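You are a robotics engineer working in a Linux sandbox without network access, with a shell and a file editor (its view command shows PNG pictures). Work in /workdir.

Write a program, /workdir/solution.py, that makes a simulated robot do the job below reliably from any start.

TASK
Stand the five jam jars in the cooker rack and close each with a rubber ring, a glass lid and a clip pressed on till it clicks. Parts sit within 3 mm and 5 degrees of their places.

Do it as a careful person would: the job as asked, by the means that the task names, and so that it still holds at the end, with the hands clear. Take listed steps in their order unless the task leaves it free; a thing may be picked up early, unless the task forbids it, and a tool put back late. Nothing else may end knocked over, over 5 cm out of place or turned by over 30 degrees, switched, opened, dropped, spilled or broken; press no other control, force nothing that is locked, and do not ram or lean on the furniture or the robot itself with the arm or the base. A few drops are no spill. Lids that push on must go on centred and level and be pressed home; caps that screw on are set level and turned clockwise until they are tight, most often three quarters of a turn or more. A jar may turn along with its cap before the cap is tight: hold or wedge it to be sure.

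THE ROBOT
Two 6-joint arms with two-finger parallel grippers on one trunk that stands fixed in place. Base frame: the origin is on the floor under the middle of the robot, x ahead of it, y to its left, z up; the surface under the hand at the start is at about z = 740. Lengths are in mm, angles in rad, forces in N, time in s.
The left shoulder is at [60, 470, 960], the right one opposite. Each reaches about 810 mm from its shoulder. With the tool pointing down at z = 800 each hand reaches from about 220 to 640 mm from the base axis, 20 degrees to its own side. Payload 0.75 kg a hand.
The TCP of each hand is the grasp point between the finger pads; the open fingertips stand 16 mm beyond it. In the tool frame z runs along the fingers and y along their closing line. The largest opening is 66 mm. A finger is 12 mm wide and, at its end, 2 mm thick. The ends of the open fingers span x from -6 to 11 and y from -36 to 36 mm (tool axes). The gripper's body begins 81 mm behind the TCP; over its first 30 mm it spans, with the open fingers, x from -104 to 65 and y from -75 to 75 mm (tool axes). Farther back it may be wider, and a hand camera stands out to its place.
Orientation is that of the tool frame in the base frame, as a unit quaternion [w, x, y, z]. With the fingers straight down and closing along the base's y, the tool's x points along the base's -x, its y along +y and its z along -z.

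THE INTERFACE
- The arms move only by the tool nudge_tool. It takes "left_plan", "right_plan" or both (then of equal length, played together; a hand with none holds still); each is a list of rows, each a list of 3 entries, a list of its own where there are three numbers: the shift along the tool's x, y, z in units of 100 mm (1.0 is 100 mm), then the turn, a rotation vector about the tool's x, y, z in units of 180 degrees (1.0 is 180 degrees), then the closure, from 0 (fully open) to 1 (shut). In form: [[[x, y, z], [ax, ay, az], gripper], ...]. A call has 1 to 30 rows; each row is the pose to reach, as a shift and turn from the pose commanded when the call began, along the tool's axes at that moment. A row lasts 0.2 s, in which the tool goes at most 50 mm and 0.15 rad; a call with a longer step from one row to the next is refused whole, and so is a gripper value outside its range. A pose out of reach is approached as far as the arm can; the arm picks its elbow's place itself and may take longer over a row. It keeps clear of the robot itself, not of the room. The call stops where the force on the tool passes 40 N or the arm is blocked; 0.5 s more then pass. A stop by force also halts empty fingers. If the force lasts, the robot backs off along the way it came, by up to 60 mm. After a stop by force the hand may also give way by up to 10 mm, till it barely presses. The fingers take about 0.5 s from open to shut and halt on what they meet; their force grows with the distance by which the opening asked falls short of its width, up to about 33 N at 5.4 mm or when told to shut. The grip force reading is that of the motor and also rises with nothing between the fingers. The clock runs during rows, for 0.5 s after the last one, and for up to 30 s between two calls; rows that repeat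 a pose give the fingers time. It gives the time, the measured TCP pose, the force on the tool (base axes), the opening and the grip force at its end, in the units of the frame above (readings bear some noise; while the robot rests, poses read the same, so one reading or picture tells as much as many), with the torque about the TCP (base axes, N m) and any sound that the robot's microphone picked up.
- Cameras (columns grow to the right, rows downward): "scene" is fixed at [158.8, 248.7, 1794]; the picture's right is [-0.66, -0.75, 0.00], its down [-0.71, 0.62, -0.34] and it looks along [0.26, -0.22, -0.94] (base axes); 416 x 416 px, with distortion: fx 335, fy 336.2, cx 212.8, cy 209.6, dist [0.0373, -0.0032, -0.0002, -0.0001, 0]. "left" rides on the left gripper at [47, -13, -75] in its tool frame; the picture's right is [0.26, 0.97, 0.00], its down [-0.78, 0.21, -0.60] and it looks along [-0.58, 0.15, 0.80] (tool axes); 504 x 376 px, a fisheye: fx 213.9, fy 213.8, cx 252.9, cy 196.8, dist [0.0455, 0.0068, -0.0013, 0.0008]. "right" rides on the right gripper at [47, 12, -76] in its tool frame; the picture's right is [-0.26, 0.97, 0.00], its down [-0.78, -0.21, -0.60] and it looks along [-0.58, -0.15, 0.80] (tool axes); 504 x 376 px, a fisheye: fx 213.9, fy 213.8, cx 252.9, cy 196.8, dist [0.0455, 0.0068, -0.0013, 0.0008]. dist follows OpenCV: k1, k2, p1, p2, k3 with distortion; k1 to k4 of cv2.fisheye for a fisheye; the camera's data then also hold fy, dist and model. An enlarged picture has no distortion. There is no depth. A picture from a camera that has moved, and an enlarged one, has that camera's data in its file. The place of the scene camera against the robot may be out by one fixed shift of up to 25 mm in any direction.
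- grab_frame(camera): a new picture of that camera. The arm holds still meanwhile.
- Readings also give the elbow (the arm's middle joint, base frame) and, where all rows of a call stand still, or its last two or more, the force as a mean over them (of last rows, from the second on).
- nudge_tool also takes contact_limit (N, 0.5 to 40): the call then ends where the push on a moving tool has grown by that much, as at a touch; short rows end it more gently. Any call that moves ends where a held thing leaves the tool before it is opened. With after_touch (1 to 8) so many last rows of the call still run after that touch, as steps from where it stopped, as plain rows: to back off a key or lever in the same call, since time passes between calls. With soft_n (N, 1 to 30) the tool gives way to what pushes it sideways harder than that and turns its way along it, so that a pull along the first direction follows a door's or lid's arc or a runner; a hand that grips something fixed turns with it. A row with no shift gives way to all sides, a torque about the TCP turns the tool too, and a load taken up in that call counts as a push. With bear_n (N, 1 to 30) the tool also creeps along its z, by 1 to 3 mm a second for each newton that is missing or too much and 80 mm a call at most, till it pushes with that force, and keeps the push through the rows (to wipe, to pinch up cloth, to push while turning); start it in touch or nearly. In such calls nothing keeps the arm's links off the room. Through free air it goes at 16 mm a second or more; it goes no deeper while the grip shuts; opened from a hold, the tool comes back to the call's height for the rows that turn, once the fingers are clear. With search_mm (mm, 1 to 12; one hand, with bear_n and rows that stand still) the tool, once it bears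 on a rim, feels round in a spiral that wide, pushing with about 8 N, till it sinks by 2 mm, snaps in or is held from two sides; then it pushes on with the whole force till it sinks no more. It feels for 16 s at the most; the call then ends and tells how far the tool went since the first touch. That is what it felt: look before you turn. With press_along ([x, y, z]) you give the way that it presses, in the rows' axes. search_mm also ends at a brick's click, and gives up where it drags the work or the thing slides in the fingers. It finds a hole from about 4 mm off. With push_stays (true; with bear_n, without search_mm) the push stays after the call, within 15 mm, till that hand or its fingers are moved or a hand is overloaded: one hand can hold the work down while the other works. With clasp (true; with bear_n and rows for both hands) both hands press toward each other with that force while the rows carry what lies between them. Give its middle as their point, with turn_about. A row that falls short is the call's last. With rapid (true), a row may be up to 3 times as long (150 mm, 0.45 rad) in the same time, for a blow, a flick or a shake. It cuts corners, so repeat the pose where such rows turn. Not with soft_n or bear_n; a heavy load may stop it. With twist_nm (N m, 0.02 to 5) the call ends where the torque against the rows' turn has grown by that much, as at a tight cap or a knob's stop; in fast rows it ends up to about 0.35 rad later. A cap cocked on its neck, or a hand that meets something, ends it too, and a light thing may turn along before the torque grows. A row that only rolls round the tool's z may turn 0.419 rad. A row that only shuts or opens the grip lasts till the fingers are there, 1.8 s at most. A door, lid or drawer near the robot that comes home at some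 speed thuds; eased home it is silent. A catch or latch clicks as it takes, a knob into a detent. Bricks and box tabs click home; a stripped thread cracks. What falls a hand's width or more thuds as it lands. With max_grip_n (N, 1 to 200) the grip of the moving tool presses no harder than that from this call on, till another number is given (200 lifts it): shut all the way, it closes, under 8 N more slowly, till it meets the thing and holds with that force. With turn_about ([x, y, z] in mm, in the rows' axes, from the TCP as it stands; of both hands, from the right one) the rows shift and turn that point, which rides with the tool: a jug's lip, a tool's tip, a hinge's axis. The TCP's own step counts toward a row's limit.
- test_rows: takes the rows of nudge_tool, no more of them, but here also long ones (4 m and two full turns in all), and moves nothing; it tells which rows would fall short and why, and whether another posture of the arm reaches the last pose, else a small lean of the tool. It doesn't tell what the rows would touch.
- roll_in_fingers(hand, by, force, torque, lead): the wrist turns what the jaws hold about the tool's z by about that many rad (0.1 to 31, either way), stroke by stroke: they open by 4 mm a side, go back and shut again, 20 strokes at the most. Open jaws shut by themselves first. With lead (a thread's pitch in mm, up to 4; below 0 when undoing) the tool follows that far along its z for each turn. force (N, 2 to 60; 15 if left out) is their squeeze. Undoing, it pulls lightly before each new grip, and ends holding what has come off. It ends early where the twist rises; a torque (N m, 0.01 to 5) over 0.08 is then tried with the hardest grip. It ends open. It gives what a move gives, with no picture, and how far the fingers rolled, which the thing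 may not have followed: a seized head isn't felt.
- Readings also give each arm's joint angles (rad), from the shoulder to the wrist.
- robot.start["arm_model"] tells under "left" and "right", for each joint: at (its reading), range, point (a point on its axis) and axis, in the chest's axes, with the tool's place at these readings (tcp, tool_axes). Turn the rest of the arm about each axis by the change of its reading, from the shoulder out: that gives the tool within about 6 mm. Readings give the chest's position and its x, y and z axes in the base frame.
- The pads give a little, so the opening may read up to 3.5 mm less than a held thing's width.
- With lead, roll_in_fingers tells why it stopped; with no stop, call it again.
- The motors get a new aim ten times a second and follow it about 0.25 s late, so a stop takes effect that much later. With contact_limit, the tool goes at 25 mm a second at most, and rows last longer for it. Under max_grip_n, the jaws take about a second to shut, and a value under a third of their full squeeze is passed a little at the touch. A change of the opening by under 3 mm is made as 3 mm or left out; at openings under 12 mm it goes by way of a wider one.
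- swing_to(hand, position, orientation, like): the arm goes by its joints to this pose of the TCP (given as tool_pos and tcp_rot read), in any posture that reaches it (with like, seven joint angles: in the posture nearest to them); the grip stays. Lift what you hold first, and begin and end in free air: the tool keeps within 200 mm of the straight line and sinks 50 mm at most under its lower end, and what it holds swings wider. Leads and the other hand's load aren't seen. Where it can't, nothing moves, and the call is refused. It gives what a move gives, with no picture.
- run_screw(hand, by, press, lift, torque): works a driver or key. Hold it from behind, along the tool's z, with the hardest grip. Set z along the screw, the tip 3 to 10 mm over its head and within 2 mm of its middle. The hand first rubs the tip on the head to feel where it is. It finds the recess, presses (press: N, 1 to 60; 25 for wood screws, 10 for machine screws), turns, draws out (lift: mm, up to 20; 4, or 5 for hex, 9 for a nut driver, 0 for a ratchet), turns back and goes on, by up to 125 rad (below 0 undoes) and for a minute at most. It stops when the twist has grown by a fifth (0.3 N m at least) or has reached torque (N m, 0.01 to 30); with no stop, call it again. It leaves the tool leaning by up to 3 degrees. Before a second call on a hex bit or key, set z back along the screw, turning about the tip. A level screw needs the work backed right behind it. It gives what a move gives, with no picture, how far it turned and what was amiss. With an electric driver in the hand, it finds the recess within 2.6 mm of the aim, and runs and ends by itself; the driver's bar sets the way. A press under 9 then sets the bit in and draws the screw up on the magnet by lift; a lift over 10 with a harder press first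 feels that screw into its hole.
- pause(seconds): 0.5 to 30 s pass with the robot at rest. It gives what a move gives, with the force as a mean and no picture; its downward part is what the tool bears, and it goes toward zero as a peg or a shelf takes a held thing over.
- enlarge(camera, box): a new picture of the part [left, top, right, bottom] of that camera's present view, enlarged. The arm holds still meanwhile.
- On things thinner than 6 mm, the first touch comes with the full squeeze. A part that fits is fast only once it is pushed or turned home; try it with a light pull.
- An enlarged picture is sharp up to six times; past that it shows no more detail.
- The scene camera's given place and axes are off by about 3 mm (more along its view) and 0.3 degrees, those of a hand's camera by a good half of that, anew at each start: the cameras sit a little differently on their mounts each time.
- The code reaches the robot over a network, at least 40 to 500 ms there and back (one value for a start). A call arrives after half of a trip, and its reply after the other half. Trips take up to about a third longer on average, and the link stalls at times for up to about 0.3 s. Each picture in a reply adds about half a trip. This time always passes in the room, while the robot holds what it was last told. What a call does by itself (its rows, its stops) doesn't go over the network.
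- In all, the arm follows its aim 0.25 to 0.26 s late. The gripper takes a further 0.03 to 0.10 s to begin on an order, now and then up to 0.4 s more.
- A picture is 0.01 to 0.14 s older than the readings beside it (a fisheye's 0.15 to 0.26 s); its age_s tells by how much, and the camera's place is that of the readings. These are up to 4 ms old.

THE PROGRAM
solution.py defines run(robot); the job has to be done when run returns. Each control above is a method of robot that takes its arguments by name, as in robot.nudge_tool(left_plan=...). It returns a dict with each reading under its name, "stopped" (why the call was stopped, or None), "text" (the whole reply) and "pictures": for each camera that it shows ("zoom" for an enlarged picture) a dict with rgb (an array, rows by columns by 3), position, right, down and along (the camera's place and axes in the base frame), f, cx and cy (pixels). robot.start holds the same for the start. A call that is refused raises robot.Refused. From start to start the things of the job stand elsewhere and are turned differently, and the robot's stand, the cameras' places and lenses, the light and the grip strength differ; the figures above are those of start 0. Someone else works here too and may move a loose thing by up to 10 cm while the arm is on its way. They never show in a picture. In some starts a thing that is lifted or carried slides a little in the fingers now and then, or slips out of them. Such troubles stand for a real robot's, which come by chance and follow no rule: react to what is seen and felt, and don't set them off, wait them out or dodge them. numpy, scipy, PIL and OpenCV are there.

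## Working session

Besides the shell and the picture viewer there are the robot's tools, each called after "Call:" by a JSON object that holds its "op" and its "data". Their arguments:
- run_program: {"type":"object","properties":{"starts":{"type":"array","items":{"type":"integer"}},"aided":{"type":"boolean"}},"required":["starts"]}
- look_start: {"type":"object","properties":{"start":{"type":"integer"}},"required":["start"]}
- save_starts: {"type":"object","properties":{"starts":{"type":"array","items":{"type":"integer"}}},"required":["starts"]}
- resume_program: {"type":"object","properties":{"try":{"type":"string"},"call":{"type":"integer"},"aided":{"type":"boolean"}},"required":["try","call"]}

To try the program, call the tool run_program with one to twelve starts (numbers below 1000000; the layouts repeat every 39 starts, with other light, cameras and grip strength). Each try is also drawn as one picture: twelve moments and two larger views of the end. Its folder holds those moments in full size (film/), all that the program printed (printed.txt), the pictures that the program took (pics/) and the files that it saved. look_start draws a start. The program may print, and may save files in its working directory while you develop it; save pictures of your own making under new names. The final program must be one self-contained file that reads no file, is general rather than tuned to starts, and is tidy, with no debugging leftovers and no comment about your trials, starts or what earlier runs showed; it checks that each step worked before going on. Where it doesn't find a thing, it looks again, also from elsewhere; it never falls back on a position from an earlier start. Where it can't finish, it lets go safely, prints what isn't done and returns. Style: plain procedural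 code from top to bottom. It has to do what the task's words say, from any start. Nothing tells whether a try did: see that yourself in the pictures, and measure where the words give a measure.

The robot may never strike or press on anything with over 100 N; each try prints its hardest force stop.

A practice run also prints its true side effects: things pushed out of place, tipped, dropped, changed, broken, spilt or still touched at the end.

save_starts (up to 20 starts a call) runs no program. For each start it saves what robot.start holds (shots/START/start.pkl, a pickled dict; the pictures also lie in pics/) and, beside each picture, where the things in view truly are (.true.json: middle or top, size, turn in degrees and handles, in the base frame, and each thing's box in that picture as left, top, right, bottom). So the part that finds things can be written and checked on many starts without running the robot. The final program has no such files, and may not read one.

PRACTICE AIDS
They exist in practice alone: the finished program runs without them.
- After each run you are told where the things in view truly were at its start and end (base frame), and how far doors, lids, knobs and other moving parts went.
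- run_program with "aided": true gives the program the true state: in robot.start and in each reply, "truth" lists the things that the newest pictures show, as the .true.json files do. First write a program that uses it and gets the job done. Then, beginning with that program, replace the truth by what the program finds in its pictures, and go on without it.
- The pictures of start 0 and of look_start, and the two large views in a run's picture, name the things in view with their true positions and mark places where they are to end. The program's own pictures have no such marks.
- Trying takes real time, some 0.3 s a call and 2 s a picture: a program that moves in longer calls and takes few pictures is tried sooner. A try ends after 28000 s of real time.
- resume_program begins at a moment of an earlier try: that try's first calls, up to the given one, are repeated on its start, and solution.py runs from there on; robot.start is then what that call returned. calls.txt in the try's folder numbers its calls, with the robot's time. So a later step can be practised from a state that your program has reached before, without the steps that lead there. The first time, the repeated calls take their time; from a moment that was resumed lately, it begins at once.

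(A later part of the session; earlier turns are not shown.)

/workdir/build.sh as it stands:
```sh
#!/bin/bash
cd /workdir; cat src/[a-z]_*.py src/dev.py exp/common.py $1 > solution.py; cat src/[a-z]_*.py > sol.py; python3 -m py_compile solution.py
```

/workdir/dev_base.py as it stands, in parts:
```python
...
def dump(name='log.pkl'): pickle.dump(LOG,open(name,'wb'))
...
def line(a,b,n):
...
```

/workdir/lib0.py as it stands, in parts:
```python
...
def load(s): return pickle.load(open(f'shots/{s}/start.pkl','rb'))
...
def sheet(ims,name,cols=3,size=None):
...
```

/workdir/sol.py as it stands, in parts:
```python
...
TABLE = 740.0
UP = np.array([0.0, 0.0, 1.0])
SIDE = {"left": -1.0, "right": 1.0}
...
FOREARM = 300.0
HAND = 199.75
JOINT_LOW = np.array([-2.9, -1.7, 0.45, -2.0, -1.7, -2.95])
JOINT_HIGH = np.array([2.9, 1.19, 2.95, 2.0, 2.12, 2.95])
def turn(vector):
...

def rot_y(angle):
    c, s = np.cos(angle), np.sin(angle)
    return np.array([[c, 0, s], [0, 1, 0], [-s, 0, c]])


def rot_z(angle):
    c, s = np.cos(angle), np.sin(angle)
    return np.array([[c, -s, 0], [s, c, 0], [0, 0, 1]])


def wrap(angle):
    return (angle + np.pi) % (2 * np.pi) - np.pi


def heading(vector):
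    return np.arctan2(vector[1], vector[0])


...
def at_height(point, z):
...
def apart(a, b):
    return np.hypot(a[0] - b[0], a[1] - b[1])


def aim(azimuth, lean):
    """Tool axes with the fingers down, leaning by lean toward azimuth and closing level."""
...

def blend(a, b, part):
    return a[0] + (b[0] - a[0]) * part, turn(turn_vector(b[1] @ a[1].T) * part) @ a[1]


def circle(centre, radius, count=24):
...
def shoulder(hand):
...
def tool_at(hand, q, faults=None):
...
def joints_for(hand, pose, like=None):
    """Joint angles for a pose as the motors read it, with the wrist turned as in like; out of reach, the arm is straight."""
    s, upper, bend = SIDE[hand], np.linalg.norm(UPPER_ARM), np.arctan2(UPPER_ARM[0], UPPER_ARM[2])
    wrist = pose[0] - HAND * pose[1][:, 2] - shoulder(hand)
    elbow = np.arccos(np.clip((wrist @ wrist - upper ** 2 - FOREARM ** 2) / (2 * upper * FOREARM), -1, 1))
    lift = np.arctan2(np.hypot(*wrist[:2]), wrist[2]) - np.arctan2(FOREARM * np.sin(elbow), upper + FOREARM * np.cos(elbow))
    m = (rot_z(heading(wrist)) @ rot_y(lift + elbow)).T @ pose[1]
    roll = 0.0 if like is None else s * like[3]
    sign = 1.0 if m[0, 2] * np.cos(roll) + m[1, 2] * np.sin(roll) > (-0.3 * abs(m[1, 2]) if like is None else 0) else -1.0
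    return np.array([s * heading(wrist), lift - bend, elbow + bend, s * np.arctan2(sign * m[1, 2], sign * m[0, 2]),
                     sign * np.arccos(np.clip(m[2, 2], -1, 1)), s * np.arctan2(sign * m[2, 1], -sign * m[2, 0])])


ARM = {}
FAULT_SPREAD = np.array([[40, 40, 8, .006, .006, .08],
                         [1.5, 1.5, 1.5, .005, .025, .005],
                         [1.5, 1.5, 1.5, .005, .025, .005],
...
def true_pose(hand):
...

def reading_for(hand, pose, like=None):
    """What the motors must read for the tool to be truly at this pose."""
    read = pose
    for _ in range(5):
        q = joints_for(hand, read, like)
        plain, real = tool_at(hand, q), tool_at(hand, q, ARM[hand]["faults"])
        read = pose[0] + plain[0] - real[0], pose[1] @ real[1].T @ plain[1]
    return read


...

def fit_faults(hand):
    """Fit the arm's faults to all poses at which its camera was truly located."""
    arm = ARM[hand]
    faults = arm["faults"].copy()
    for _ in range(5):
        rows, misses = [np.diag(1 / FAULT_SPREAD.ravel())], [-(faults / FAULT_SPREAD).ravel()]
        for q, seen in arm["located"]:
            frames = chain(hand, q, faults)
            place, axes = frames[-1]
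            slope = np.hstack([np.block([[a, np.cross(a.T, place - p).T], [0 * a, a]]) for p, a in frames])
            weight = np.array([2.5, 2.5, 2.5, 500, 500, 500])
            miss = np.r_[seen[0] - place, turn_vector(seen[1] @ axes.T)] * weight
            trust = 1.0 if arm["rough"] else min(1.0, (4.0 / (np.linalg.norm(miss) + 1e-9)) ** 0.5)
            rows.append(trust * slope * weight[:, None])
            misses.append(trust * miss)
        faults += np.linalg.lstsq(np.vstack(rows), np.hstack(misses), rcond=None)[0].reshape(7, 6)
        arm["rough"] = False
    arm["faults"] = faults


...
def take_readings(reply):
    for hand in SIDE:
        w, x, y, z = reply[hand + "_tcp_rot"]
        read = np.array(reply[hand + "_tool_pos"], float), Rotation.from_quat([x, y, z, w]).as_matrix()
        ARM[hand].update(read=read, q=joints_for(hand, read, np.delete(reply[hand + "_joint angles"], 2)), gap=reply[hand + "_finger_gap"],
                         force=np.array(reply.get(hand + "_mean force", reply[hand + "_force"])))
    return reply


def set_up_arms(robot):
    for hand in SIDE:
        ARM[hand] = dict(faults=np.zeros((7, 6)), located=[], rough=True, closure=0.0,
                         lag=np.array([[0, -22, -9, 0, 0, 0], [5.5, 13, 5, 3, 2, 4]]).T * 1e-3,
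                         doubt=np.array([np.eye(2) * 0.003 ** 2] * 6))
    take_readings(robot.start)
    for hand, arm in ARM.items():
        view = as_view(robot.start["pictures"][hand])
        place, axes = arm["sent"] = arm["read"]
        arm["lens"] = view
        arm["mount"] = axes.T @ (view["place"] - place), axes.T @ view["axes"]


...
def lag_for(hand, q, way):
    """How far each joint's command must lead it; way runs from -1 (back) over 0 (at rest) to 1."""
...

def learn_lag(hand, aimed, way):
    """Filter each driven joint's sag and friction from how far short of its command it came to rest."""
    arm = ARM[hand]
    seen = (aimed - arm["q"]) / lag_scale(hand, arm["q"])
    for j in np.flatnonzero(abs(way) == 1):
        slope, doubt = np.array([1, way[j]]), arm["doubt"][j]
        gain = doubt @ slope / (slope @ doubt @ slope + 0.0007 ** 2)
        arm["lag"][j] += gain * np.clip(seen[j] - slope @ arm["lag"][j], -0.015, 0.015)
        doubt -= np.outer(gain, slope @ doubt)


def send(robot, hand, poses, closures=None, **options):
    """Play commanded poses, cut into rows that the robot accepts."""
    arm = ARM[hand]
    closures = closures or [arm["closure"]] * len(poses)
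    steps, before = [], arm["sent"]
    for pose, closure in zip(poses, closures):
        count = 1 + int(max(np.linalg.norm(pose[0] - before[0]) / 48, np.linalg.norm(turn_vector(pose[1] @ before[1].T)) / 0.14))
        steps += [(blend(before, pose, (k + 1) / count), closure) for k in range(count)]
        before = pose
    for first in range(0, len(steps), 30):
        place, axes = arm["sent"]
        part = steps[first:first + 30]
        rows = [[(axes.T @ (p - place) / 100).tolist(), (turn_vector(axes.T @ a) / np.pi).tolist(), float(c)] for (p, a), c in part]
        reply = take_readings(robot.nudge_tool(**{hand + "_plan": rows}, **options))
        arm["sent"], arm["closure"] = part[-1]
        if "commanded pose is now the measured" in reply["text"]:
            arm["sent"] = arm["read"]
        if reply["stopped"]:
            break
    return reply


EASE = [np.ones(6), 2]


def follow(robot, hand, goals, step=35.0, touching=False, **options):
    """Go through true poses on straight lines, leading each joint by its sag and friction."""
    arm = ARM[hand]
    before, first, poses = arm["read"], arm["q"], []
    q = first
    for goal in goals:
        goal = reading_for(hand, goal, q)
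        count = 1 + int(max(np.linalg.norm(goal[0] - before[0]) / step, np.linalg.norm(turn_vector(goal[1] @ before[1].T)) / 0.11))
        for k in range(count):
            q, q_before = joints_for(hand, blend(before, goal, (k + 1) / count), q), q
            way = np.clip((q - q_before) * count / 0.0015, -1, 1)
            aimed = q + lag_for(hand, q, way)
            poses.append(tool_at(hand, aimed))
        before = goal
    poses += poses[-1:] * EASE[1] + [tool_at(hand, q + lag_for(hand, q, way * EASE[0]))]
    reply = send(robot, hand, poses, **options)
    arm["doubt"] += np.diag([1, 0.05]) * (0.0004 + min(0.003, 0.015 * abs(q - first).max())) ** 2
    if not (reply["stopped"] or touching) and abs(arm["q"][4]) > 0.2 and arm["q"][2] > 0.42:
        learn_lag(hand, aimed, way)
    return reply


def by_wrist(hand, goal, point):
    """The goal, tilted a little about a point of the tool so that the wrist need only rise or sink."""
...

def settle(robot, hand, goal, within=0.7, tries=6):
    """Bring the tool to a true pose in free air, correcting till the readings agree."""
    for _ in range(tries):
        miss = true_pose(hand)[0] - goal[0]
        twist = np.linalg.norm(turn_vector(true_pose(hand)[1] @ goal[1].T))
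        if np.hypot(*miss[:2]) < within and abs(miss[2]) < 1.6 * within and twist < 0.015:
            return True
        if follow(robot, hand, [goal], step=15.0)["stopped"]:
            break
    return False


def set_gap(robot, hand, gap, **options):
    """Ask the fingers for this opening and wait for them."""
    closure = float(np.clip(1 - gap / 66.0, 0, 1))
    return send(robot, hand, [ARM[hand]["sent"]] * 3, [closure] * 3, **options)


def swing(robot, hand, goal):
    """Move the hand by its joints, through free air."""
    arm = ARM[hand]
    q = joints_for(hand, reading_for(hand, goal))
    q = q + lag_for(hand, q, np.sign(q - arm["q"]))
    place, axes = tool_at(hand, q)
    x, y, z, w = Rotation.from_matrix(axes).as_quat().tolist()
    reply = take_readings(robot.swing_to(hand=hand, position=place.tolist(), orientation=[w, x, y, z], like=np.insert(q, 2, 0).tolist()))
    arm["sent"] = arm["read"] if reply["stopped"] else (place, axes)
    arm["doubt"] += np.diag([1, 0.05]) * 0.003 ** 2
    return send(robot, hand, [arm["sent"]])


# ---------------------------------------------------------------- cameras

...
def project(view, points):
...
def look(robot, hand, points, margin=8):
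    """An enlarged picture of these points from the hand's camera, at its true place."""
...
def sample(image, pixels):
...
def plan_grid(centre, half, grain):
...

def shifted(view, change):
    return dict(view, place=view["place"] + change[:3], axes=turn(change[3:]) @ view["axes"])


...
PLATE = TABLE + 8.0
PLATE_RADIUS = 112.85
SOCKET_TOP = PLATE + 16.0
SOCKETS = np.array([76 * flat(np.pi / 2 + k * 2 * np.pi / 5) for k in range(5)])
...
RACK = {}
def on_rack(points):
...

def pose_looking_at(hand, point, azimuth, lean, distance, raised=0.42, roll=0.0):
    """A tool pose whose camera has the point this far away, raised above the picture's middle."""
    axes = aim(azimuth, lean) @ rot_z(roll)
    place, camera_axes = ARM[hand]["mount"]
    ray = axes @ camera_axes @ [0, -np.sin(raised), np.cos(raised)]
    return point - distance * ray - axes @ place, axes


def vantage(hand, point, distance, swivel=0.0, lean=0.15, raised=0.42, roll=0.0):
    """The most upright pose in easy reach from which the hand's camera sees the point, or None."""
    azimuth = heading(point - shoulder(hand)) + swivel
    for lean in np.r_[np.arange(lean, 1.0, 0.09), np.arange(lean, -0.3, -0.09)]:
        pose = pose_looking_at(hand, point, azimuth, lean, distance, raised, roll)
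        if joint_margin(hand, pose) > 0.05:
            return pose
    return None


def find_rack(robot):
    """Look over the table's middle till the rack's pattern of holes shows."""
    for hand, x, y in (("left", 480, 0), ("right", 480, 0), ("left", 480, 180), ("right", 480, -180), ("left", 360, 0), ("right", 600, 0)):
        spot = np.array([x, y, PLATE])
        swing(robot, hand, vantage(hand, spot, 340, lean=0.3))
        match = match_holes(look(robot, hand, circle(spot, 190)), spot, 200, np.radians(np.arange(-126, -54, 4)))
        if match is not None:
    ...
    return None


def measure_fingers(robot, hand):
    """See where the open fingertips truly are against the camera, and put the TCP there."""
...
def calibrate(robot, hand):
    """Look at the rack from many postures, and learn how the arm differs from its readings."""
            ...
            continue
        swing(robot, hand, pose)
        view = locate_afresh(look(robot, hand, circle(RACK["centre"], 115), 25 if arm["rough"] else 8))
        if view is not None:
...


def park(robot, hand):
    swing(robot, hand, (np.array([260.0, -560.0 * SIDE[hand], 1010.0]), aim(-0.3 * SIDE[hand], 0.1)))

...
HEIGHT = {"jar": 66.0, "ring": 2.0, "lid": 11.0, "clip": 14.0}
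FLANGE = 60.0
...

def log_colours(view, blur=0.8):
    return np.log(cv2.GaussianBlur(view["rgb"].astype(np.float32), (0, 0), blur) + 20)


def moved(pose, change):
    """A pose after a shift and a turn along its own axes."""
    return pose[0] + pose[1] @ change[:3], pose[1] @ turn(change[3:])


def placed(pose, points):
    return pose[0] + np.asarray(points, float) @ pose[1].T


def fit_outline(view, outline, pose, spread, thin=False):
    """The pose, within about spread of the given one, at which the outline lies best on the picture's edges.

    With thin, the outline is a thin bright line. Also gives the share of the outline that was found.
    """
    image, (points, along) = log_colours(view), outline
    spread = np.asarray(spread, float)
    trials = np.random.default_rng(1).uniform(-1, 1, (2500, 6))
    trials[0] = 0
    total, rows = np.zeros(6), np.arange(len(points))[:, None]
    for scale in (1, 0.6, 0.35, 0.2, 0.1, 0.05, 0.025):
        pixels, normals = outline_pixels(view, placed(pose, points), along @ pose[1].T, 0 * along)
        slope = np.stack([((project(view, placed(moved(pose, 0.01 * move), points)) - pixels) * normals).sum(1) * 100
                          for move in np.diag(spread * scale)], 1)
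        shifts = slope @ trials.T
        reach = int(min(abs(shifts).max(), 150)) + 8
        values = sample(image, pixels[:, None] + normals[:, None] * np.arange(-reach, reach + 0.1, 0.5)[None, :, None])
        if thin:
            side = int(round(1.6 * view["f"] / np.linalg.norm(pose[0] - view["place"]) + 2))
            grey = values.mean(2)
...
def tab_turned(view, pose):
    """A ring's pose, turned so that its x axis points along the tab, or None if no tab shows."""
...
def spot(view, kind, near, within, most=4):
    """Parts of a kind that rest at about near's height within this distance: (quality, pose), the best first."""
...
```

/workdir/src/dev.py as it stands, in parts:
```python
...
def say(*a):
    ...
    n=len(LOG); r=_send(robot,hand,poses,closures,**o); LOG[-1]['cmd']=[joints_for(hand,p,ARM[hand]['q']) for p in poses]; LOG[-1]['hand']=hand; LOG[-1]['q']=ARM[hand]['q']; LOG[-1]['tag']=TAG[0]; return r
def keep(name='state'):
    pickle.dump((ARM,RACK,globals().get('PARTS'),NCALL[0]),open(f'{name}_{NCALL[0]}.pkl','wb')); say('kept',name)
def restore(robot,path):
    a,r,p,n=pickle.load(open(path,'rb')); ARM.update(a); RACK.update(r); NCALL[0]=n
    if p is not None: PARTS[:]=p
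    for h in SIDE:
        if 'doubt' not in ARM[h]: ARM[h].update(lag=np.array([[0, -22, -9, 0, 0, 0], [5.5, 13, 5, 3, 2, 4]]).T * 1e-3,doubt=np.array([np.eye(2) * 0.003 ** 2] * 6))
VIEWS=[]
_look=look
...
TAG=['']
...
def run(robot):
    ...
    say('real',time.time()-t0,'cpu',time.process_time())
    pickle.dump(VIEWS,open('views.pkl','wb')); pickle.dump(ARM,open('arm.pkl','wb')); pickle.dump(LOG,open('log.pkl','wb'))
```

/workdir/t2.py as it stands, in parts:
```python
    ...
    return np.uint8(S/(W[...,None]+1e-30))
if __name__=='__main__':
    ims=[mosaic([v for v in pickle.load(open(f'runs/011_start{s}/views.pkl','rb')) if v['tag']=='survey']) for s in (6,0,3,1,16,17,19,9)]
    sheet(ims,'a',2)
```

View /workdir/v/a.png

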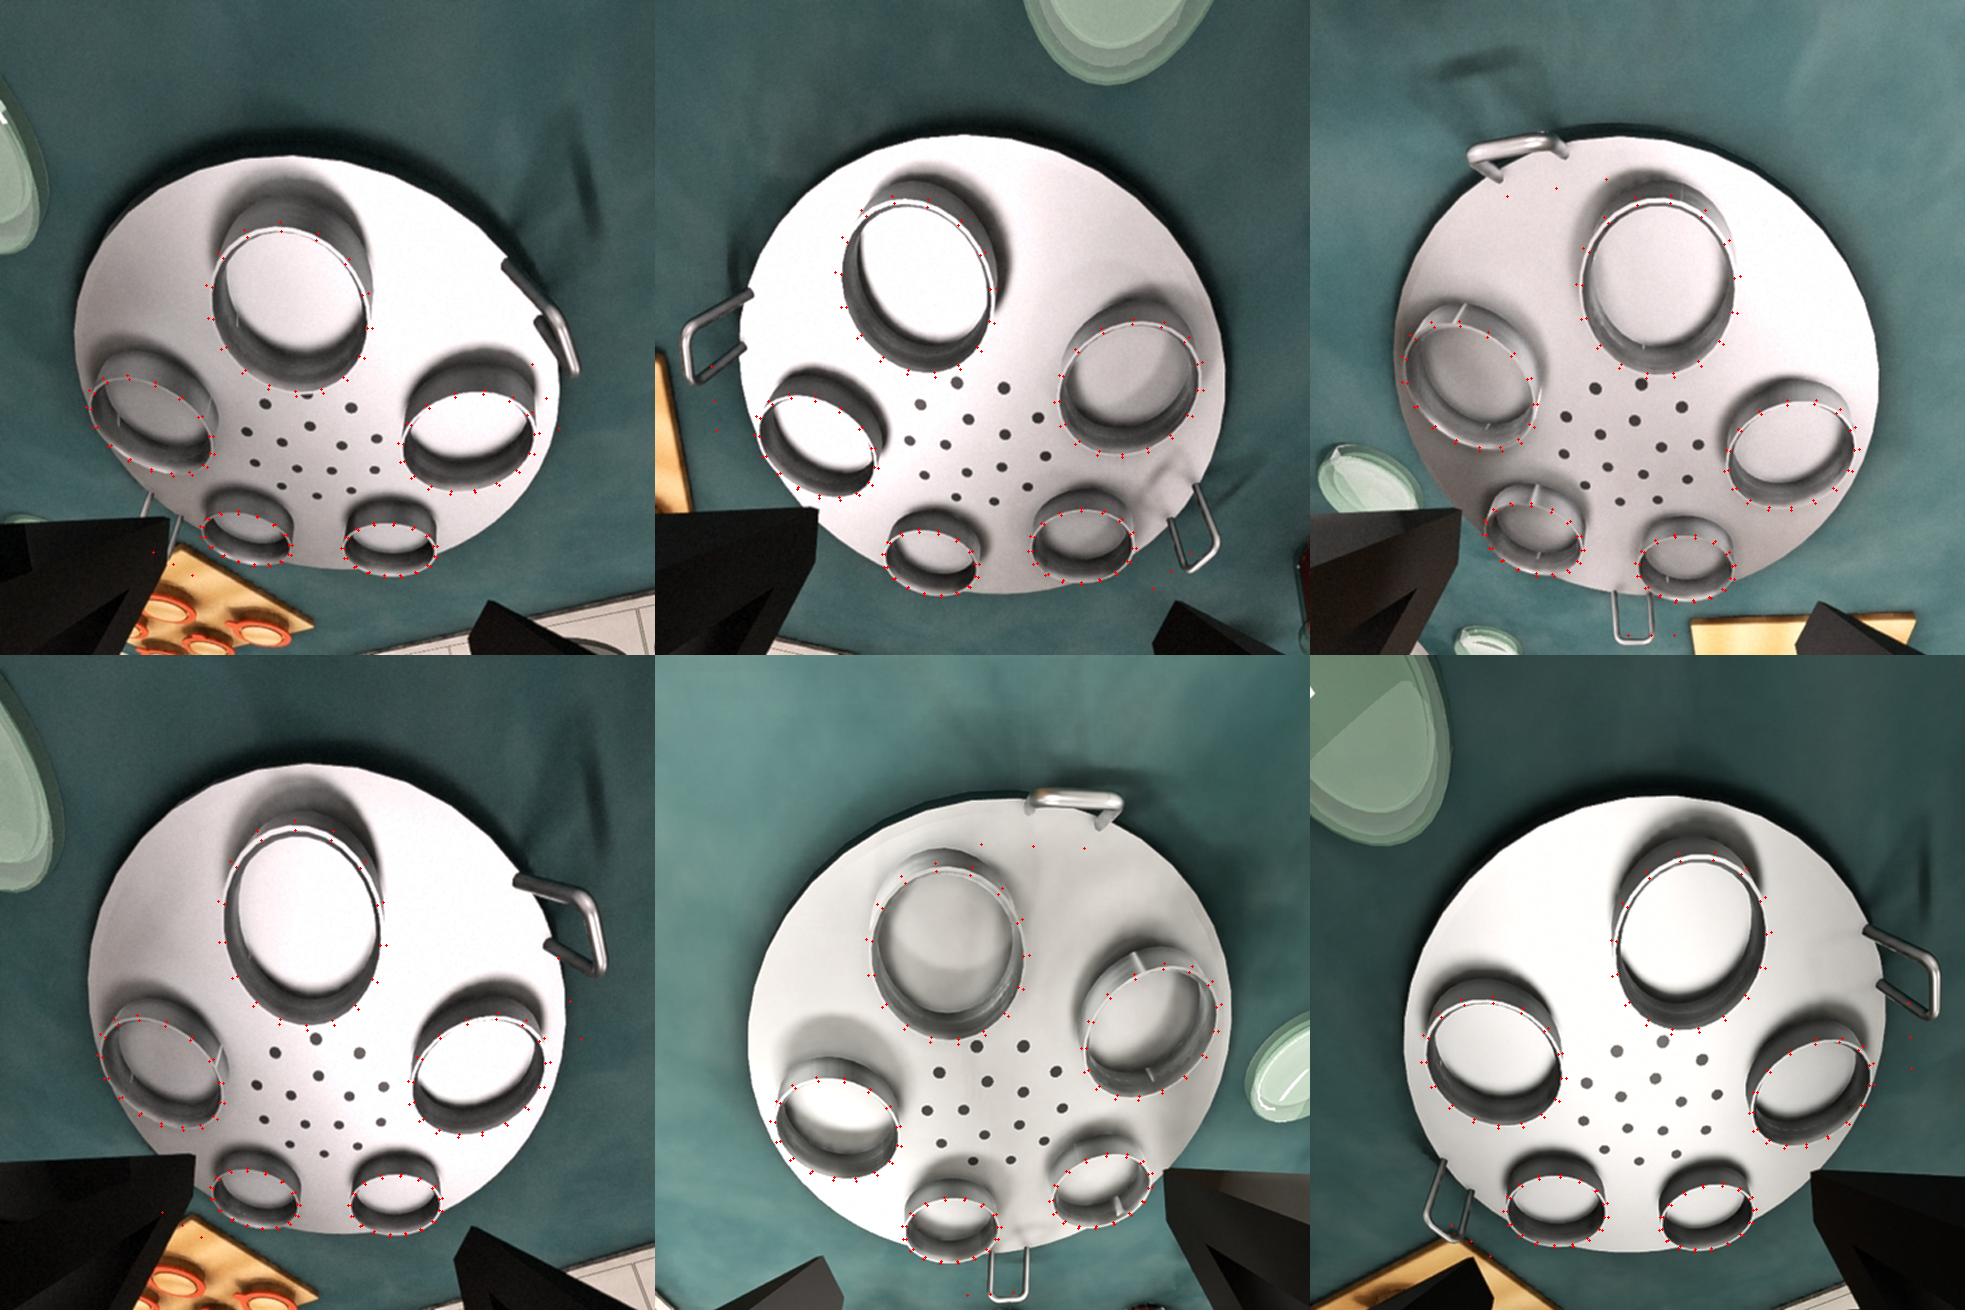

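```bash
cd /workdir && cp -r src src_old1 && python3 - <<'E'
s=open('src/a_core.py').read()
def cut(s,a,b,new):
    i=s.index(a); j=s.index(b,i); return s[:i]+new+s[j:]
s=cut(s,'def rot_y(','def wrap(','''def rot_y(angle):
    c, s = np.cos(angle), np.sin(angle)
    return np.array([[c, 0 * c, -s], [0 * c, 1 + 0 * c, 0 * c], [s, 0 * c, c]]).T


def rot_z(angle):
    c, s = np.cos(angle), np.sin(angle)
    return np.array([[c, s, 0 * c], [-s, c, 0 * c], [0 * c, 0 * c, 1 + 0 * c]]).T


def undone(axes):
    return np.swapaxes(axes, -1, -2)


''')
s=s.replace('return np.arctan2(vector[1], vector[0])','return np.arctan2(vector[..., 1], vector[..., 0])')
s=s.replace('return np.hypot(a[0] - b[0], a[1] - b[1])','return np.hypot(a[..., 0] - b[..., 0], a[..., 1] - b[..., 1])')
s=s.replace('''def blend(a, b, part):''','''def placed(pose, points):
    return pose[0] + np.asarray(points, float) @ pose[1].T


def composed(a, b):
    """Pose b, given in the frame of pose a. A pose is a place and a matrix of axes, or arrays of them."""
    return a[0] + (a[1] @ b[0][..., None])[..., 0], a[1] @ b[1]


def inverted(pose):
    return -pose[1].T @ pose[0], pose[1].T


def raised(pose, height):
    return pose[0] + height * UP, pose[1]


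def moved(pose, change):
    """A pose after a shift and a turn along its own axes."""
    return composed(pose, (change[:3], turn(change[3:])))


def blend(a, b, part):''')
s=cut(s,'    wrist = pose[0] - HAND','ARM = {}','''    wrist = pose[0] - HAND * pose[1][..., 2] - shoulder(hand)
    elbow = np.arccos(np.clip(((wrist ** 2).sum(-1) - upper ** 2 - FOREARM ** 2) / (2 * upper * FOREARM), -1, 1))
    lift = np.arctan2(apart(wrist, 0 * UP), wrist[..., 2]) - np.arctan2(FOREARM * np.sin(elbow), upper + FOREARM * np.cos(elbow))
    m = np.moveaxis(undone(rot_z(heading(wrist)) @ rot_y(lift + elbow)) @ pose[1], (-2, -1), (0, 1))
    roll = 0.0 if like is None else s * like[3]
    sign = np.where(m[0, 2] * np.cos(roll) + m[1, 2] * np.sin(roll) > (-0.3 * abs(m[1, 2]) if like is None else 0), 1.0, -1.0)
    return np.array([s * heading(wrist), lift - bend, elbow + bend, s * np.arctan2(sign * m[1, 2], sign * m[0, 2]),
                     sign * np.arccos(np.clip(m[2, 2], -1, 1)), s * np.arctan2(sign * m[2, 1], -sign * m[2, 0])])


''')
s=cut(s,'def reading_for(','def fit_faults(','''def joints_to_reach(hand, pose, like=None, rounds=5):
    """What the joints must read for the tool to be truly at this pose."""
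    q = joints_for(hand, pose, like)
    for _ in range(rounds):
        plain, real = tool_at(hand, q), tool_at(hand, q, ARM[hand]["faults"])
        q = joints_for(hand, (pose[0] + plain[0] - real[0], pose[1] @ undone(real[1]) @ plain[1]), like)
    return q


def joint_margin(q):
    """How far the joints are from their limits, and the wrist from being straight."""
    return np.minimum(np.minimum(q.T - JOINT_LOW, JOINT_HIGH - q.T).min(-1), abs(q[4]) - 0.22)


''')
s=s.replace('''gap=reply[hand + "_finger_gap"],
                         force=np.array(reply.get(hand + "_mean force", reply[hand + "_force"])))
''','''gap=reply[hand + "_finger_gap"],
                         force=np.array(reply.get(hand + "_mean force", reply[hand + "_force"])))
    HEARD.extend(line for line in reply.get("text", "").splitlines() if line.startswith("heard"))
''')
s=s.replace('ARM = {}\n','ARM = {}\nHEARD = []\n')
s=s.replace('rough=True, closure=0.0,','rough=True, closure=0.0, parked=False, load=np.zeros((0, 3)),')
s=s.replace('0.0007 ** 2)','0.0012 ** 2)')
s=s.replace('''EASE = [np.ones(6), 2]


''','')
s=s.replace('goal = reading_for(hand, goal, q)','goal = tool_at(hand, joints_to_reach(hand, goal, q))')
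s=s.replace('''    poses += poses[-1:] * EASE[1] + [tool_at(hand, q + lag_for(hand, q, way * EASE[0]))]
    reply = send(robot, hand, poses, **options)
''','''    waist_at_rest = tool_at(hand, q + lag_for(hand, q, way * [0, 1, 1, 1, 1, 1]))
    reply = send(robot, hand, poses + [poses[-1], waist_at_rest])
''').replace('touching=False, **options):','touching=False):')
s=s.replace('''        learn_lag(hand, aimed, way)
    return reply
''','''        learn_lag(hand, aimed, way)
    return not reply["stopped"]
''')
s=cut(s,'def settle(','def set_gap(','''def lower(robot, hand, goal, entry, point):
    """Come straight down to a pose, with a point of the tool in line from entry mm above it; False if held up on the way."""
    def miss():
        return placed(true_pose(hand), point) - placed(goal, point)

    free = follow(robot, hand, [raised(goal, entry + 20)], 8)
    for height in entry + np.array([10, 1, 0, -1, -2]):
        if not free or (height <= entry and (apart(miss(), 0 * UP) < 0.9 or miss()[2] < entry - 1.5)):
            break
        free = follow(robot, hand, [by_wrist(hand, raised(goal, min(height, miss()[2] - 0.7)), point)], 4)
    for height in np.linspace(entry, 0, 2 + int(entry // 13))[1:]:
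        free = free and follow(robot, hand, [by_wrist(hand, raised(goal, height), point)], 4, touching=True) and miss()[2] < height + 5
    return free


''')
s=cut(s,'def swing(','# ---------------------------------------------------------------- cameras','''def swing(robot, hand, q):
    """Move the arm by its joints, through free air."""
    arm = ARM[hand]
    q = q + lag_for(hand, q, np.sign(q - arm["q"]))
    place, axes = tool_at(hand, q)
    x, y, z, w = Rotation.from_matrix(axes).as_quat().tolist()
    reply = take_readings(robot.swing_to(hand=hand, position=place.tolist(), orientation=[w, x, y, z], like=np.insert(q, 2, 0).tolist()))
    arm["sent"] = arm["read"] if reply["stopped"] else (place, axes)
    arm["doubt"] += np.diag([1, 0.05]) * 0.003 ** 2
    arm["parked"] = False
    return not reply["stopped"] and not send(robot, hand, [arm["sent"]])["stopped"]


''')
s=s.replace('''def set_gap(robot, hand, gap, **options):''','''def set_gap(robot, hand, gap):''').replace('[closure] * 3, **options)','[closure] * 3)').replace('def send(robot, hand, poses, closures=None, **options):','def send(robot, hand, poses, closures=None):').replace('rows}, **options))','rows}))')
open('src/a_core.py','w').write(s)

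s=open('src/c_parts.py').read()
s=cut(s,'def moved(','def fit_outline(','')
open('src/c_parts.py','w').write(s)

s=open('src/b_rack.py').read()
s=s.replace('if joint_margin(hand, pose) > 0.05:','if joint_margin(joints_to_reach(hand, pose)) > 0.05:')
s=s.replace('swing(robot, hand, vantage(hand, spot, 340, lean=0.3))','swing(robot, hand, joints_to_reach(hand, vantage(hand, spot, 340, lean=0.3)))')
s=s.replace('        swing(robot, hand, pose)\n','        swing(robot, hand, joints_to_reach(hand, pose))\n')
s=s.replace('''            fit_faults(hand)
    return len''','''            arm["views"].append(view)
            fit_faults(hand)
    return len''')
s=s.replace('raised=0.42','high=0.42').replace('raised above the picture','high above the picture').replace('np.sin(raised), np.cos(raised)','np.sin(high), np.cos(high)').replace('distance, raised, roll','distance, high, roll')
s=cut(s+'#END','def park(','#END','''def find_handles(views):
    """The rack's handles are the two opposite places over its rim through which the table never shows."""
    angles = np.radians(np.arange(0, 180, 2))
    bars = np.array([[s * 112.0, y, 32] for s in (-1, 1) for y in (-8, -4, 0, 4, 8)]) @ undone(rot_z(angles))
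    table = sum(is_table(sample(log_colours(view), project(view, on_rack(bars)))).mean(1) for view in views)
    return np.array([[-112.0, 0, 0], [112, 0, 0]]) @ rot_z(angles[table.argmin()]).T
''')[:-4]
open('src/b_rack.py','w').write(s)
s=open('src/a_core.py').read()
s=s.replace('located=[], rough','located=[], views=[], rough')
s=s.replace('''def shifted(view, change):''','''def log_colours(view, blur=0.8):
    return np.log(cv2.GaussianBlur(view["rgb"].astype(np.float32), (0, 0), blur) + 20)


def is_table(colours):
    return colours[..., 0] - colours[..., 1] < -0.17


def shifted(view, change):''')
open('src/a_core.py','w').write(s)
s=open('src/c_parts.py').read()
s=cut(s,'def log_colours(','def fit_outline(','')
open('src/c_parts.py','w').write(s)
E
cat > src/d_world.py <<'E'


# ---------------------------------------------------------------- what lies where

KINDS = ("jar", "ring", "lid", "clip")
SEAT = {"jar": PLATE, "ring": PLATE + FLANGE, "lid": PLATE + FLANGE + 2, "clip": PLATE + FLANGE + 13.4}
STACK_TOP = (SOCKET_TOP, PLATE + 66, PLATE + 66, PLATE + 73, PLATE + 87)
RING_STAND = TABLE + 20.0
OVERHEAD = 895.0
CELL = 5.0
CELLS = plan_grid(np.array([550.0, 100.0, TABLE]), 800, CELL)
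MAP = {"bare": np.zeros(CELLS.shape[:2], bool), "yellow": np.zeros(CELLS.shape[:2], bool), "pale": np.zeros(CELLS.shape[:2], bool),
       "height": np.zeros(CELLS.shape[:2]), "room": np.zeros(CELLS.shape[:2])}
PARTS = []
STACKS = []


def disc(radius):
    return cv2.getStructuringElement(cv2.MORPH_ELLIPSE, (2 * round(radius / CELL) + 1,) * 2)


def update_map(view, centre):
    """Note where the table is bare, and give large things a height: the board is low, the card rises steeply."""
    colours = sample(log_colours(view, 1.5), project(view, CELLS))
    colours[apart(CELLS, centre) > 260] = np.nan
    warmth = colours[..., 0] - colours[..., 2]
    MAP["bare"] |= is_table(colours)
    MAP["yellow"] |= warmth > 0.3
    MAP["pale"] |= warmth <= 0.3
    solid = cv2.morphologyEx(np.uint8(~MAP["bare"]), cv2.MORPH_OPEN, disc(36))
    yellow = cv2.morphologyEx(np.uint8(MAP["yellow"] & (solid > 0)), cv2.MORPH_OPEN, disc(15))
    yellow = cv2.morphologyEx(yellow, cv2.MORPH_CLOSE, disc(25))
    ahead = CELLS - RACK["centre"]
    card = solid & MAP["pale"] & ~cv2.dilate(yellow, disc(15)) & (ahead[..., 0] > 125) & (abs(ahead[..., 1]) < 380)
    card = cv2.morphologyEx(np.uint8(card), cv2.MORPH_OPEN, disc(36))
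    rise = np.minimum(3 * CELL * cv2.distanceTransform(solid, cv2.DIST_L2, 5), 260)
    MAP["height"] = np.maximum(cv2.dilate(card * (TABLE + rise), disc(10)), yellow * (TABLE + 10))
    MAP["room"] = CELL * cv2.distanceTransform(1 - solid, cv2.DIST_L2, 5)


def middle_of(part):
    return placed(part["pose"], [-7.0 * (part["kind"] == "clip"), 0, 0])


def obstacles(without=None):
    """Upright cylinders round the rack and the parts, as rows of x, y, radius and top."""
    rows = [(*RACK["centre"][:2], PLATE_RADIUS, PLATE)] + [(*place[:2], 15, PLATE + 35) for place in on_rack(RACK["handles"])]
    rows += [(*stack["place"][:2], 30, STACK_TOP[stack["done"]]) for stack in STACKS if stack is not without]
    rows += [(*middle_of(part)[:2], 36 if part["kind"] == "clip" else 28, part["pose"][0][2] + HEIGHT[part["kind"]])
             for part in PARTS if part is not without]
    return np.array(rows)


def hand_points(gap):
    """Points on the fingers and on the gripper's body, in the tool frame."""
    fingers = [(x, s * y, 16 - back) for back in (0, 12, 28, 46, 66) for x in (-1.35 - 0.36 * back, 9 + 0.1 * back)
               for y in (gap / 2, gap / 2 + 2 + min(0.55 * back, 30)) for s in (-1, 1)]
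    rail = [(x, y, -81) for x in (-25, 25) for y in np.linspace(-75, 75, 7)]
    camera = [(x, y, z) for x, z in ((45, -75), (65, -75), (65, -111), (55, -150)) for y in (-38, -13, 13, 38)]
    block = [(x, y, z) for x, z in ((-55, -81), (-80, -81), (-104, -81), (-104, -111), (-55, -150)) for y in (-30, 0, 30)]
    return np.array(fingers + rail + camera + block, float)


def clearance(poses, points, cylinders):
    """For each of many tool poses, the least distance of the tool's points from the things on the table."""
    world = poses[0][:, None] + points @ undone(poses[1])
    cells = np.clip(np.round((world - CELLS[0, 0])[..., :2] / CELL).astype(int), 0, len(CELLS) - 1)
    least = world[..., 2] - MAP["height"][cells[..., 0], cells[..., 1]]
    for cylinder in cylinders[apart(cylinders[:, None], poses[0]).min(1) < 290]:
        least = np.minimum(least, np.maximum(apart(world, cylinder) - cylinder[2], world[..., 2] - cylinder[3]))
    return least.min(1)


def overhead(hand, pose):
    """The pose lifted over all that stands on the table, and drawn in a little where the arm is stretched."""
    rise = np.maximum(OVERHEAD - pose[0][..., 2:], 0)
    outward = (pose[0] - HAND * pose[1][..., 2] - shoulder(hand)) * [1, 1, 0]
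    reach = np.linalg.norm(outward, axis=-1, keepdims=True)
    return pose[0] + rise * (UP - np.clip((reach - 540) / 300, 0, 0.15) * outward / reach), pose[1]


def travel(robot, hand, goal, like=None):
    """Rise, swing over everything and come down to a pose; False if the move was stopped."""
    arm = ARM[hand]
    if true_pose(hand)[0][2] < OVERHEAD - 15 and not follow(robot, hand, [overhead(hand, true_pose(hand))], 20):
        return False
    end = joints_to_reach(hand, overhead(hand, goal), joints_to_reach(hand, goal) if like is None else like)
    points = np.vstack([hand_points(66), arm["load"]])
    for rise in np.arange(0, 0.65, 0.1):
        middle = (arm["q"] + end) / 2 + rise * np.array([0, -1, 0.5, 0, 0, 0])
        path = np.vstack([np.linspace(arm["q"], middle, 12), np.linspace(middle, end, 12)])
        room = clearance(tool_at(hand, path.T, arm["faults"]), points, obstacles())
        if room.min() > min(40, room[0] - 3, room[-1] - 3):
            break
    if (rise > 0 and not swing(robot, hand, middle)) or not swing(robot, hand, end):
        return False
    return goal[0][2] > OVERHEAD or follow(robot, hand, [goal], 20)


def park(robot, hand):
    if not ARM[hand]["parked"]:
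        pose = np.array([260.0, -560.0 * SIDE[hand], 1010.0]), aim(-0.3 * SIDE[hand], 0.1)
        ARM[hand]["parked"] = travel(robot, hand, pose) if STACKS else swing(robot, hand, joints_to_reach(hand, pose))


def make_way_for(robot, hand):
    park(robot, "left" if hand == "right" else "right")


def look_over(robot, centre, distance=330, swivel=0.0, radius=145):
    """A picture of a patch of the table from high above, or None where neither hand gets one."""
    for hand in sorted(SIDE, key=lambda hand: apart(centre, shoulder(hand))):
        pose = vantage(hand, centre, distance, swivel, lean=0.15 if centre[0] < 700 else 0.5, high=0.5)
        if pose is not None and pose[0][2] > OVERHEAD - 15:
            make_way_for(robot, hand)
            if travel(robot, hand, pose):
                return look(robot, hand, circle(centre + 10 * UP, radius))
    return None


def note_parts(view, centre):
    """Add the loose parts that a picture shows; of two sightings at one place the better one counts."""
    for kind, height in (("jar", TABLE), ("lid", TABLE), ("clip", TABLE), ("ring", RING_STAND), ("ring", TABLE)):
        for quality, pose in spot(view, kind, at_height(centre, height), 170, 6):
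            cell = tuple(np.round((pose[0] - CELLS[0, 0])[:2] / CELL).astype(int))
            if kind == "ring":
                pose = tab_turned(view, pose) or pose
            part = dict(kind=kind, pose=pose, quality=quality)
            rivals = [other for other in PARTS if apart(middle_of(other), middle_of(part)) < 45]
            if (quality > (0.7 if kind == "clip" else 0.6) and apart(pose[0], RACK["centre"]) > PLATE_RADIUS + 15 and MAP["height"][cell] < TABLE + 60
                    and all(quality > other["quality"] for other in rivals)):
                PARTS[:] = [other for other in PARTS if not any(other is rival for rival in rivals)] + [part]


def missing(kind):
    """How many parts of a kind are neither in the rack nor seen."""
    return sum(stack["done"] <= KINDS.index(kind) for stack in STACKS) - sum(part["kind"] == kind for part in PARTS)


def patches(shift=0.0):
    """Middles of overlapping patches that cover the table, in an order that keeps the way short."""
    return [np.array([x + shift, y + shift, TABLE]) for k, y in enumerate(range(630, -451, -180)) for x in (330, 520, 710)[::1 - k % 2 * 2]]


def survey(robot, centres, swivel=0.0, wanted=None):
    """Look over these patches, or only till no part of the wanted kinds is missing."""
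    for centre in centres:
        if wanted and all(missing(kind) <= 0 for kind in wanted):
            break
        view = look_over(robot, centre, swivel=swivel)
        if view is not None:
            update_map(view, centre)
            note_parts(view, centre)
E
python3 - <<'E'
s=open('/workdir/src/dev.py').read()
a=s.index('def keep('); b=s.index('VIEWS=[]')
s=s[:a]+'''def keep(name='state'):
    A={h:dict(a,views=[]) for h,a in ARM.items()}
    pickle.dump((A,RACK,PARTS,STACKS,MAP,NCALL[0]),open(f'{name}_{NCALL[0]}.pkl','wb')); say('kept',name)
def restore(robot,path):
    a,r,p,st,m,n=pickle.load(open(path,'rb')); ARM.update(a); RACK.update(r); NCALL[0]=n; PARTS[:]=p; STACKS[:]=st; MAP.update(m)
'''+s[b:]
s=s.replace("; pickle.dump(ARM,open('arm.pkl','wb'))","")
open('/workdir/src/dev.py','w').write(s)
E
mv exp/common.py exp/common_old.py; touch exp/common.py
cat > exp/e2.py <<'E'
def main(robot):
    set_up_arms(robot); park(robot,'right'); park(robot,'left')
    TAG[0]='find'; first=find_rack(robot); say(first,RACK)
    for h in (first,'left' if first=='right' else 'right'):
        TAG[0]='cal'; calibrate(robot,h); say(h,len(ARM[h]['located']),np.abs([ (tool_at(h,q,ARM[h]['faults'])[0]-s[0]) for q,s in ARM[h]['located']]).max(0), ARM[h]['faults'][0,:3],ARM[h]['faults'][0,5]*57)
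        park(robot,h); TAG[0]='finger'; f=ARM[h]['faults'][6,:3].copy(); ok=measure_fingers(robot,h); say('fingers',ok,f,ARM[h]['faults'][6,:3]-f)
    RACK['handles']=find_handles(ARM['left']['views']+ARM['right']['views'])
    STACKS[:]=[dict(place=p,done=0) for p in on_rack(SOCKETS)]
    TAG[0]='survey'; survey(robot,patches()); park(robot,'right')
    say([missing(k) for k in KINDS]); 
    for k in KINDS: say(k,[(p['pose'][0].round(),round(p['quality'],2)) for p in PARTS if p['kind']==k])
    keep()
E
./build.sh exp/e2.py; OMP_NUM_THREADS=1 python3 - <<'E'
import pickle,time
from sol import *
import importlib.util,sys
old={}; exec(open('src_old1/a_core.py').read(),old)
A=pickle.load(open('runs/011_start6/state_131.pkl','rb'))[0]; ARM.update(A); old['ARM'].update(A)
P=(np.array([[500,100,800.],[400,300,760]]),np.array([aim(-.6,.4),aim(2.,-.7)]))
print(joints_to_reach('left',P).T, joint_margin(joints_to_reach('left',P)))
for k in range(2): p=(P[0][k],P[1][k]); print(old['joints_for']('left',old['reading_for']('left',p)), joints_to_reach('left',p),old['joint_margin']('left',p))
t=time.time(); [joints_to_reach('left',p) for _ in range(100)]; print(time.time()-t)
P=(np.tile(P[0],(400,1)),np.tile(P[1],(400,1,1))); t=time.time(); joints_to_reach('left',P,None,2); print(time.time()-t)
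E
```

```text
[[0.65991806 0.77449223 1.30554498 0.05882168 0.67760125 0.03534609]
 [0.12200907 0.54050662 2.17456841 1.57318334 0.62062531 0.71641822]] [0.41550777 0.40062531]
[0.65991806 0.77449223 1.30554498 0.05882168 0.67760125 0.03534609] [0.65991806 0.77449223 1.30554498 0.05882168 0.67760125 0.03534609] 0.415507773613193
[0.12200907 0.54050662 2.17456841 1.57318334 0.62062531 0.71641822] [0.12200907 0.54050662 2.17456841 1.57318334 0.62062531 0.71641822] 0.4006253117345959
0.10070323944091797
0.0048503875732421875
```

```bash
cd /workdir && cat > t12.py <<'E'
import pickle,sys,time,glob
from sol import *
from lib0 import *
from t2 import mosaic
np.set_printoptions(precision=0,suppress=True,linewidth=200)
def plan_picture(V,grain=2.0):
    x,y=np.meshgrid(np.arange(900,160,-grain),np.arange(800,-620,-grain),indexing='ij'); G=np.stack([x,y,0*x+TABLE+5],-1)
    S=np.zeros(G.shape); W=np.zeros(x.shape)
    for v in V:
        px=project(v,G); im=sample(cv2.GaussianBlur(v['rgb'].astype(np.float32),(0,0),.8),px); w=np.exp(-((px-252)**2).sum(-1)/2/50**2)*np.isfinite(im[...,0])
        S+=np.nan_to_num(im)*w[...,None]; W+=w
    im=np.uint8(S/(W[...,None]+1e-30)); c=np.round((G-CELLS[0,0])[...,:2]/CELL).astype(int); H=MAP['height'][c[...,0],c[...,1]]; R=MAP['room'][c[...,0],c[...,1]]
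    for M,col in ((H>745,(255,0,255)),(H>860,(255,0,0)),(R>45,(0,255,0))): cv2.drawContours(im,cv2.findContours(np.uint8(M),cv2.RETR_LIST,1)[0],-1,col,1)
    to=lambda p:(int((800-p[1])/grain),int((900-p[0])/grain))
    for o in obstacles(): cv2.circle(im,to(o),int(o[2]/grain),(0,0,255),1)
    for p in PARTS:
        cv2.putText(im,f"{p['kind'][0]}{p['quality']*100:.0f}",to(p['pose'][0]+[-30,20,0]),0,.4,(255,255,0),1)
        if p['kind'] in('ring','clip'): cv2.line(im,to(p['pose'][0]),to(placed(p['pose'],[36,0,0])),(255,255,255),1)
    return im
if __name__=='__main__':
  ims=[]
  for s in map(int,sys.argv[1:]):
    A=pickle.load(open(f'runs/011_start{s}/views.pkl','rb')); V=[v for v in A if v['tag']=='survey']; t=time.time()
    RACK.update(V[0]['rack']); RACK['handles']=find_handles([v for v in A if v['tag']=='cal']); STACKS[:]=[dict(place=p,done=0) for p in on_rack(SOCKETS)]; PARTS.clear()
    for k in MAP: MAP[k][:]=0
    for v in V:
        d=v['axes']@[(252-v['cx'])/v['f'],(252-v['cy'])/v['f'],1]; c=v['place']+d*(TABLE-v['place'][2])/d[2]
        update_map(v,c); note_parts(v,c)
    print(s,[missing(k) for k in KINDS],[p['pose'][0][2] for p in PARTS if p['kind']=='ring'],time.time()-t); ims.append(plan_picture(V))
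  sheet(ims,'a',2)
E
OMP_NUM_THREADS=1 timeout 550 python3 t12.py 6 0 3 1 16 17 19 9
```

```text
6 [0, 0, 0, 0] [np.float64(760.0), np.float64(760.0), np.float64(760.0), np.float64(760.0), np.float64(760.0)] 26.381486415863037
0 [0, 0, 0, 0] [np.float64(760.0), np.float64(760.0), np.float64(760.0), np.float64(760.0), np.float64(760.0)] 24.311540842056274
3 [0, 0, 0, 0] [np.float64(760.0), np.float64(760.0), np.float64(760.0), np.float64(760.0), np.float64(760.0)] 26.75377130508423
1 [0, 0, 0, 0] [np.float64(760.0), np.float64(760.0), np.float64(760.0), np.float64(760.0), np.float64(760.0)] 24.681555032730103
16 [0, 0, 0, 0] [np.float64(760.0), np.float64(760.0), np.float64(760.0), np.float64(760.0), np.float64(760.0)] 24.589802265167236
17 [0, 0, 0, 0] [np.float64(760.0), np.float64(760.0), np.float64(760.0), np.float64(760.0), np.float64(760.0)] 25.69092869758606
19 [0, 0, 0, 0] [np.float64(760.0), np.float64(760.0), np.float64(760.0), np.float64(760.0), np.float64(760.0)] 25.524982213974
9 [0, 0, 0, 1] [np.float64(760.0), np.float64(760.0), np.float64(760.0), np.float64(760.0), np.float64(760.0)] 24.952653169631958
```

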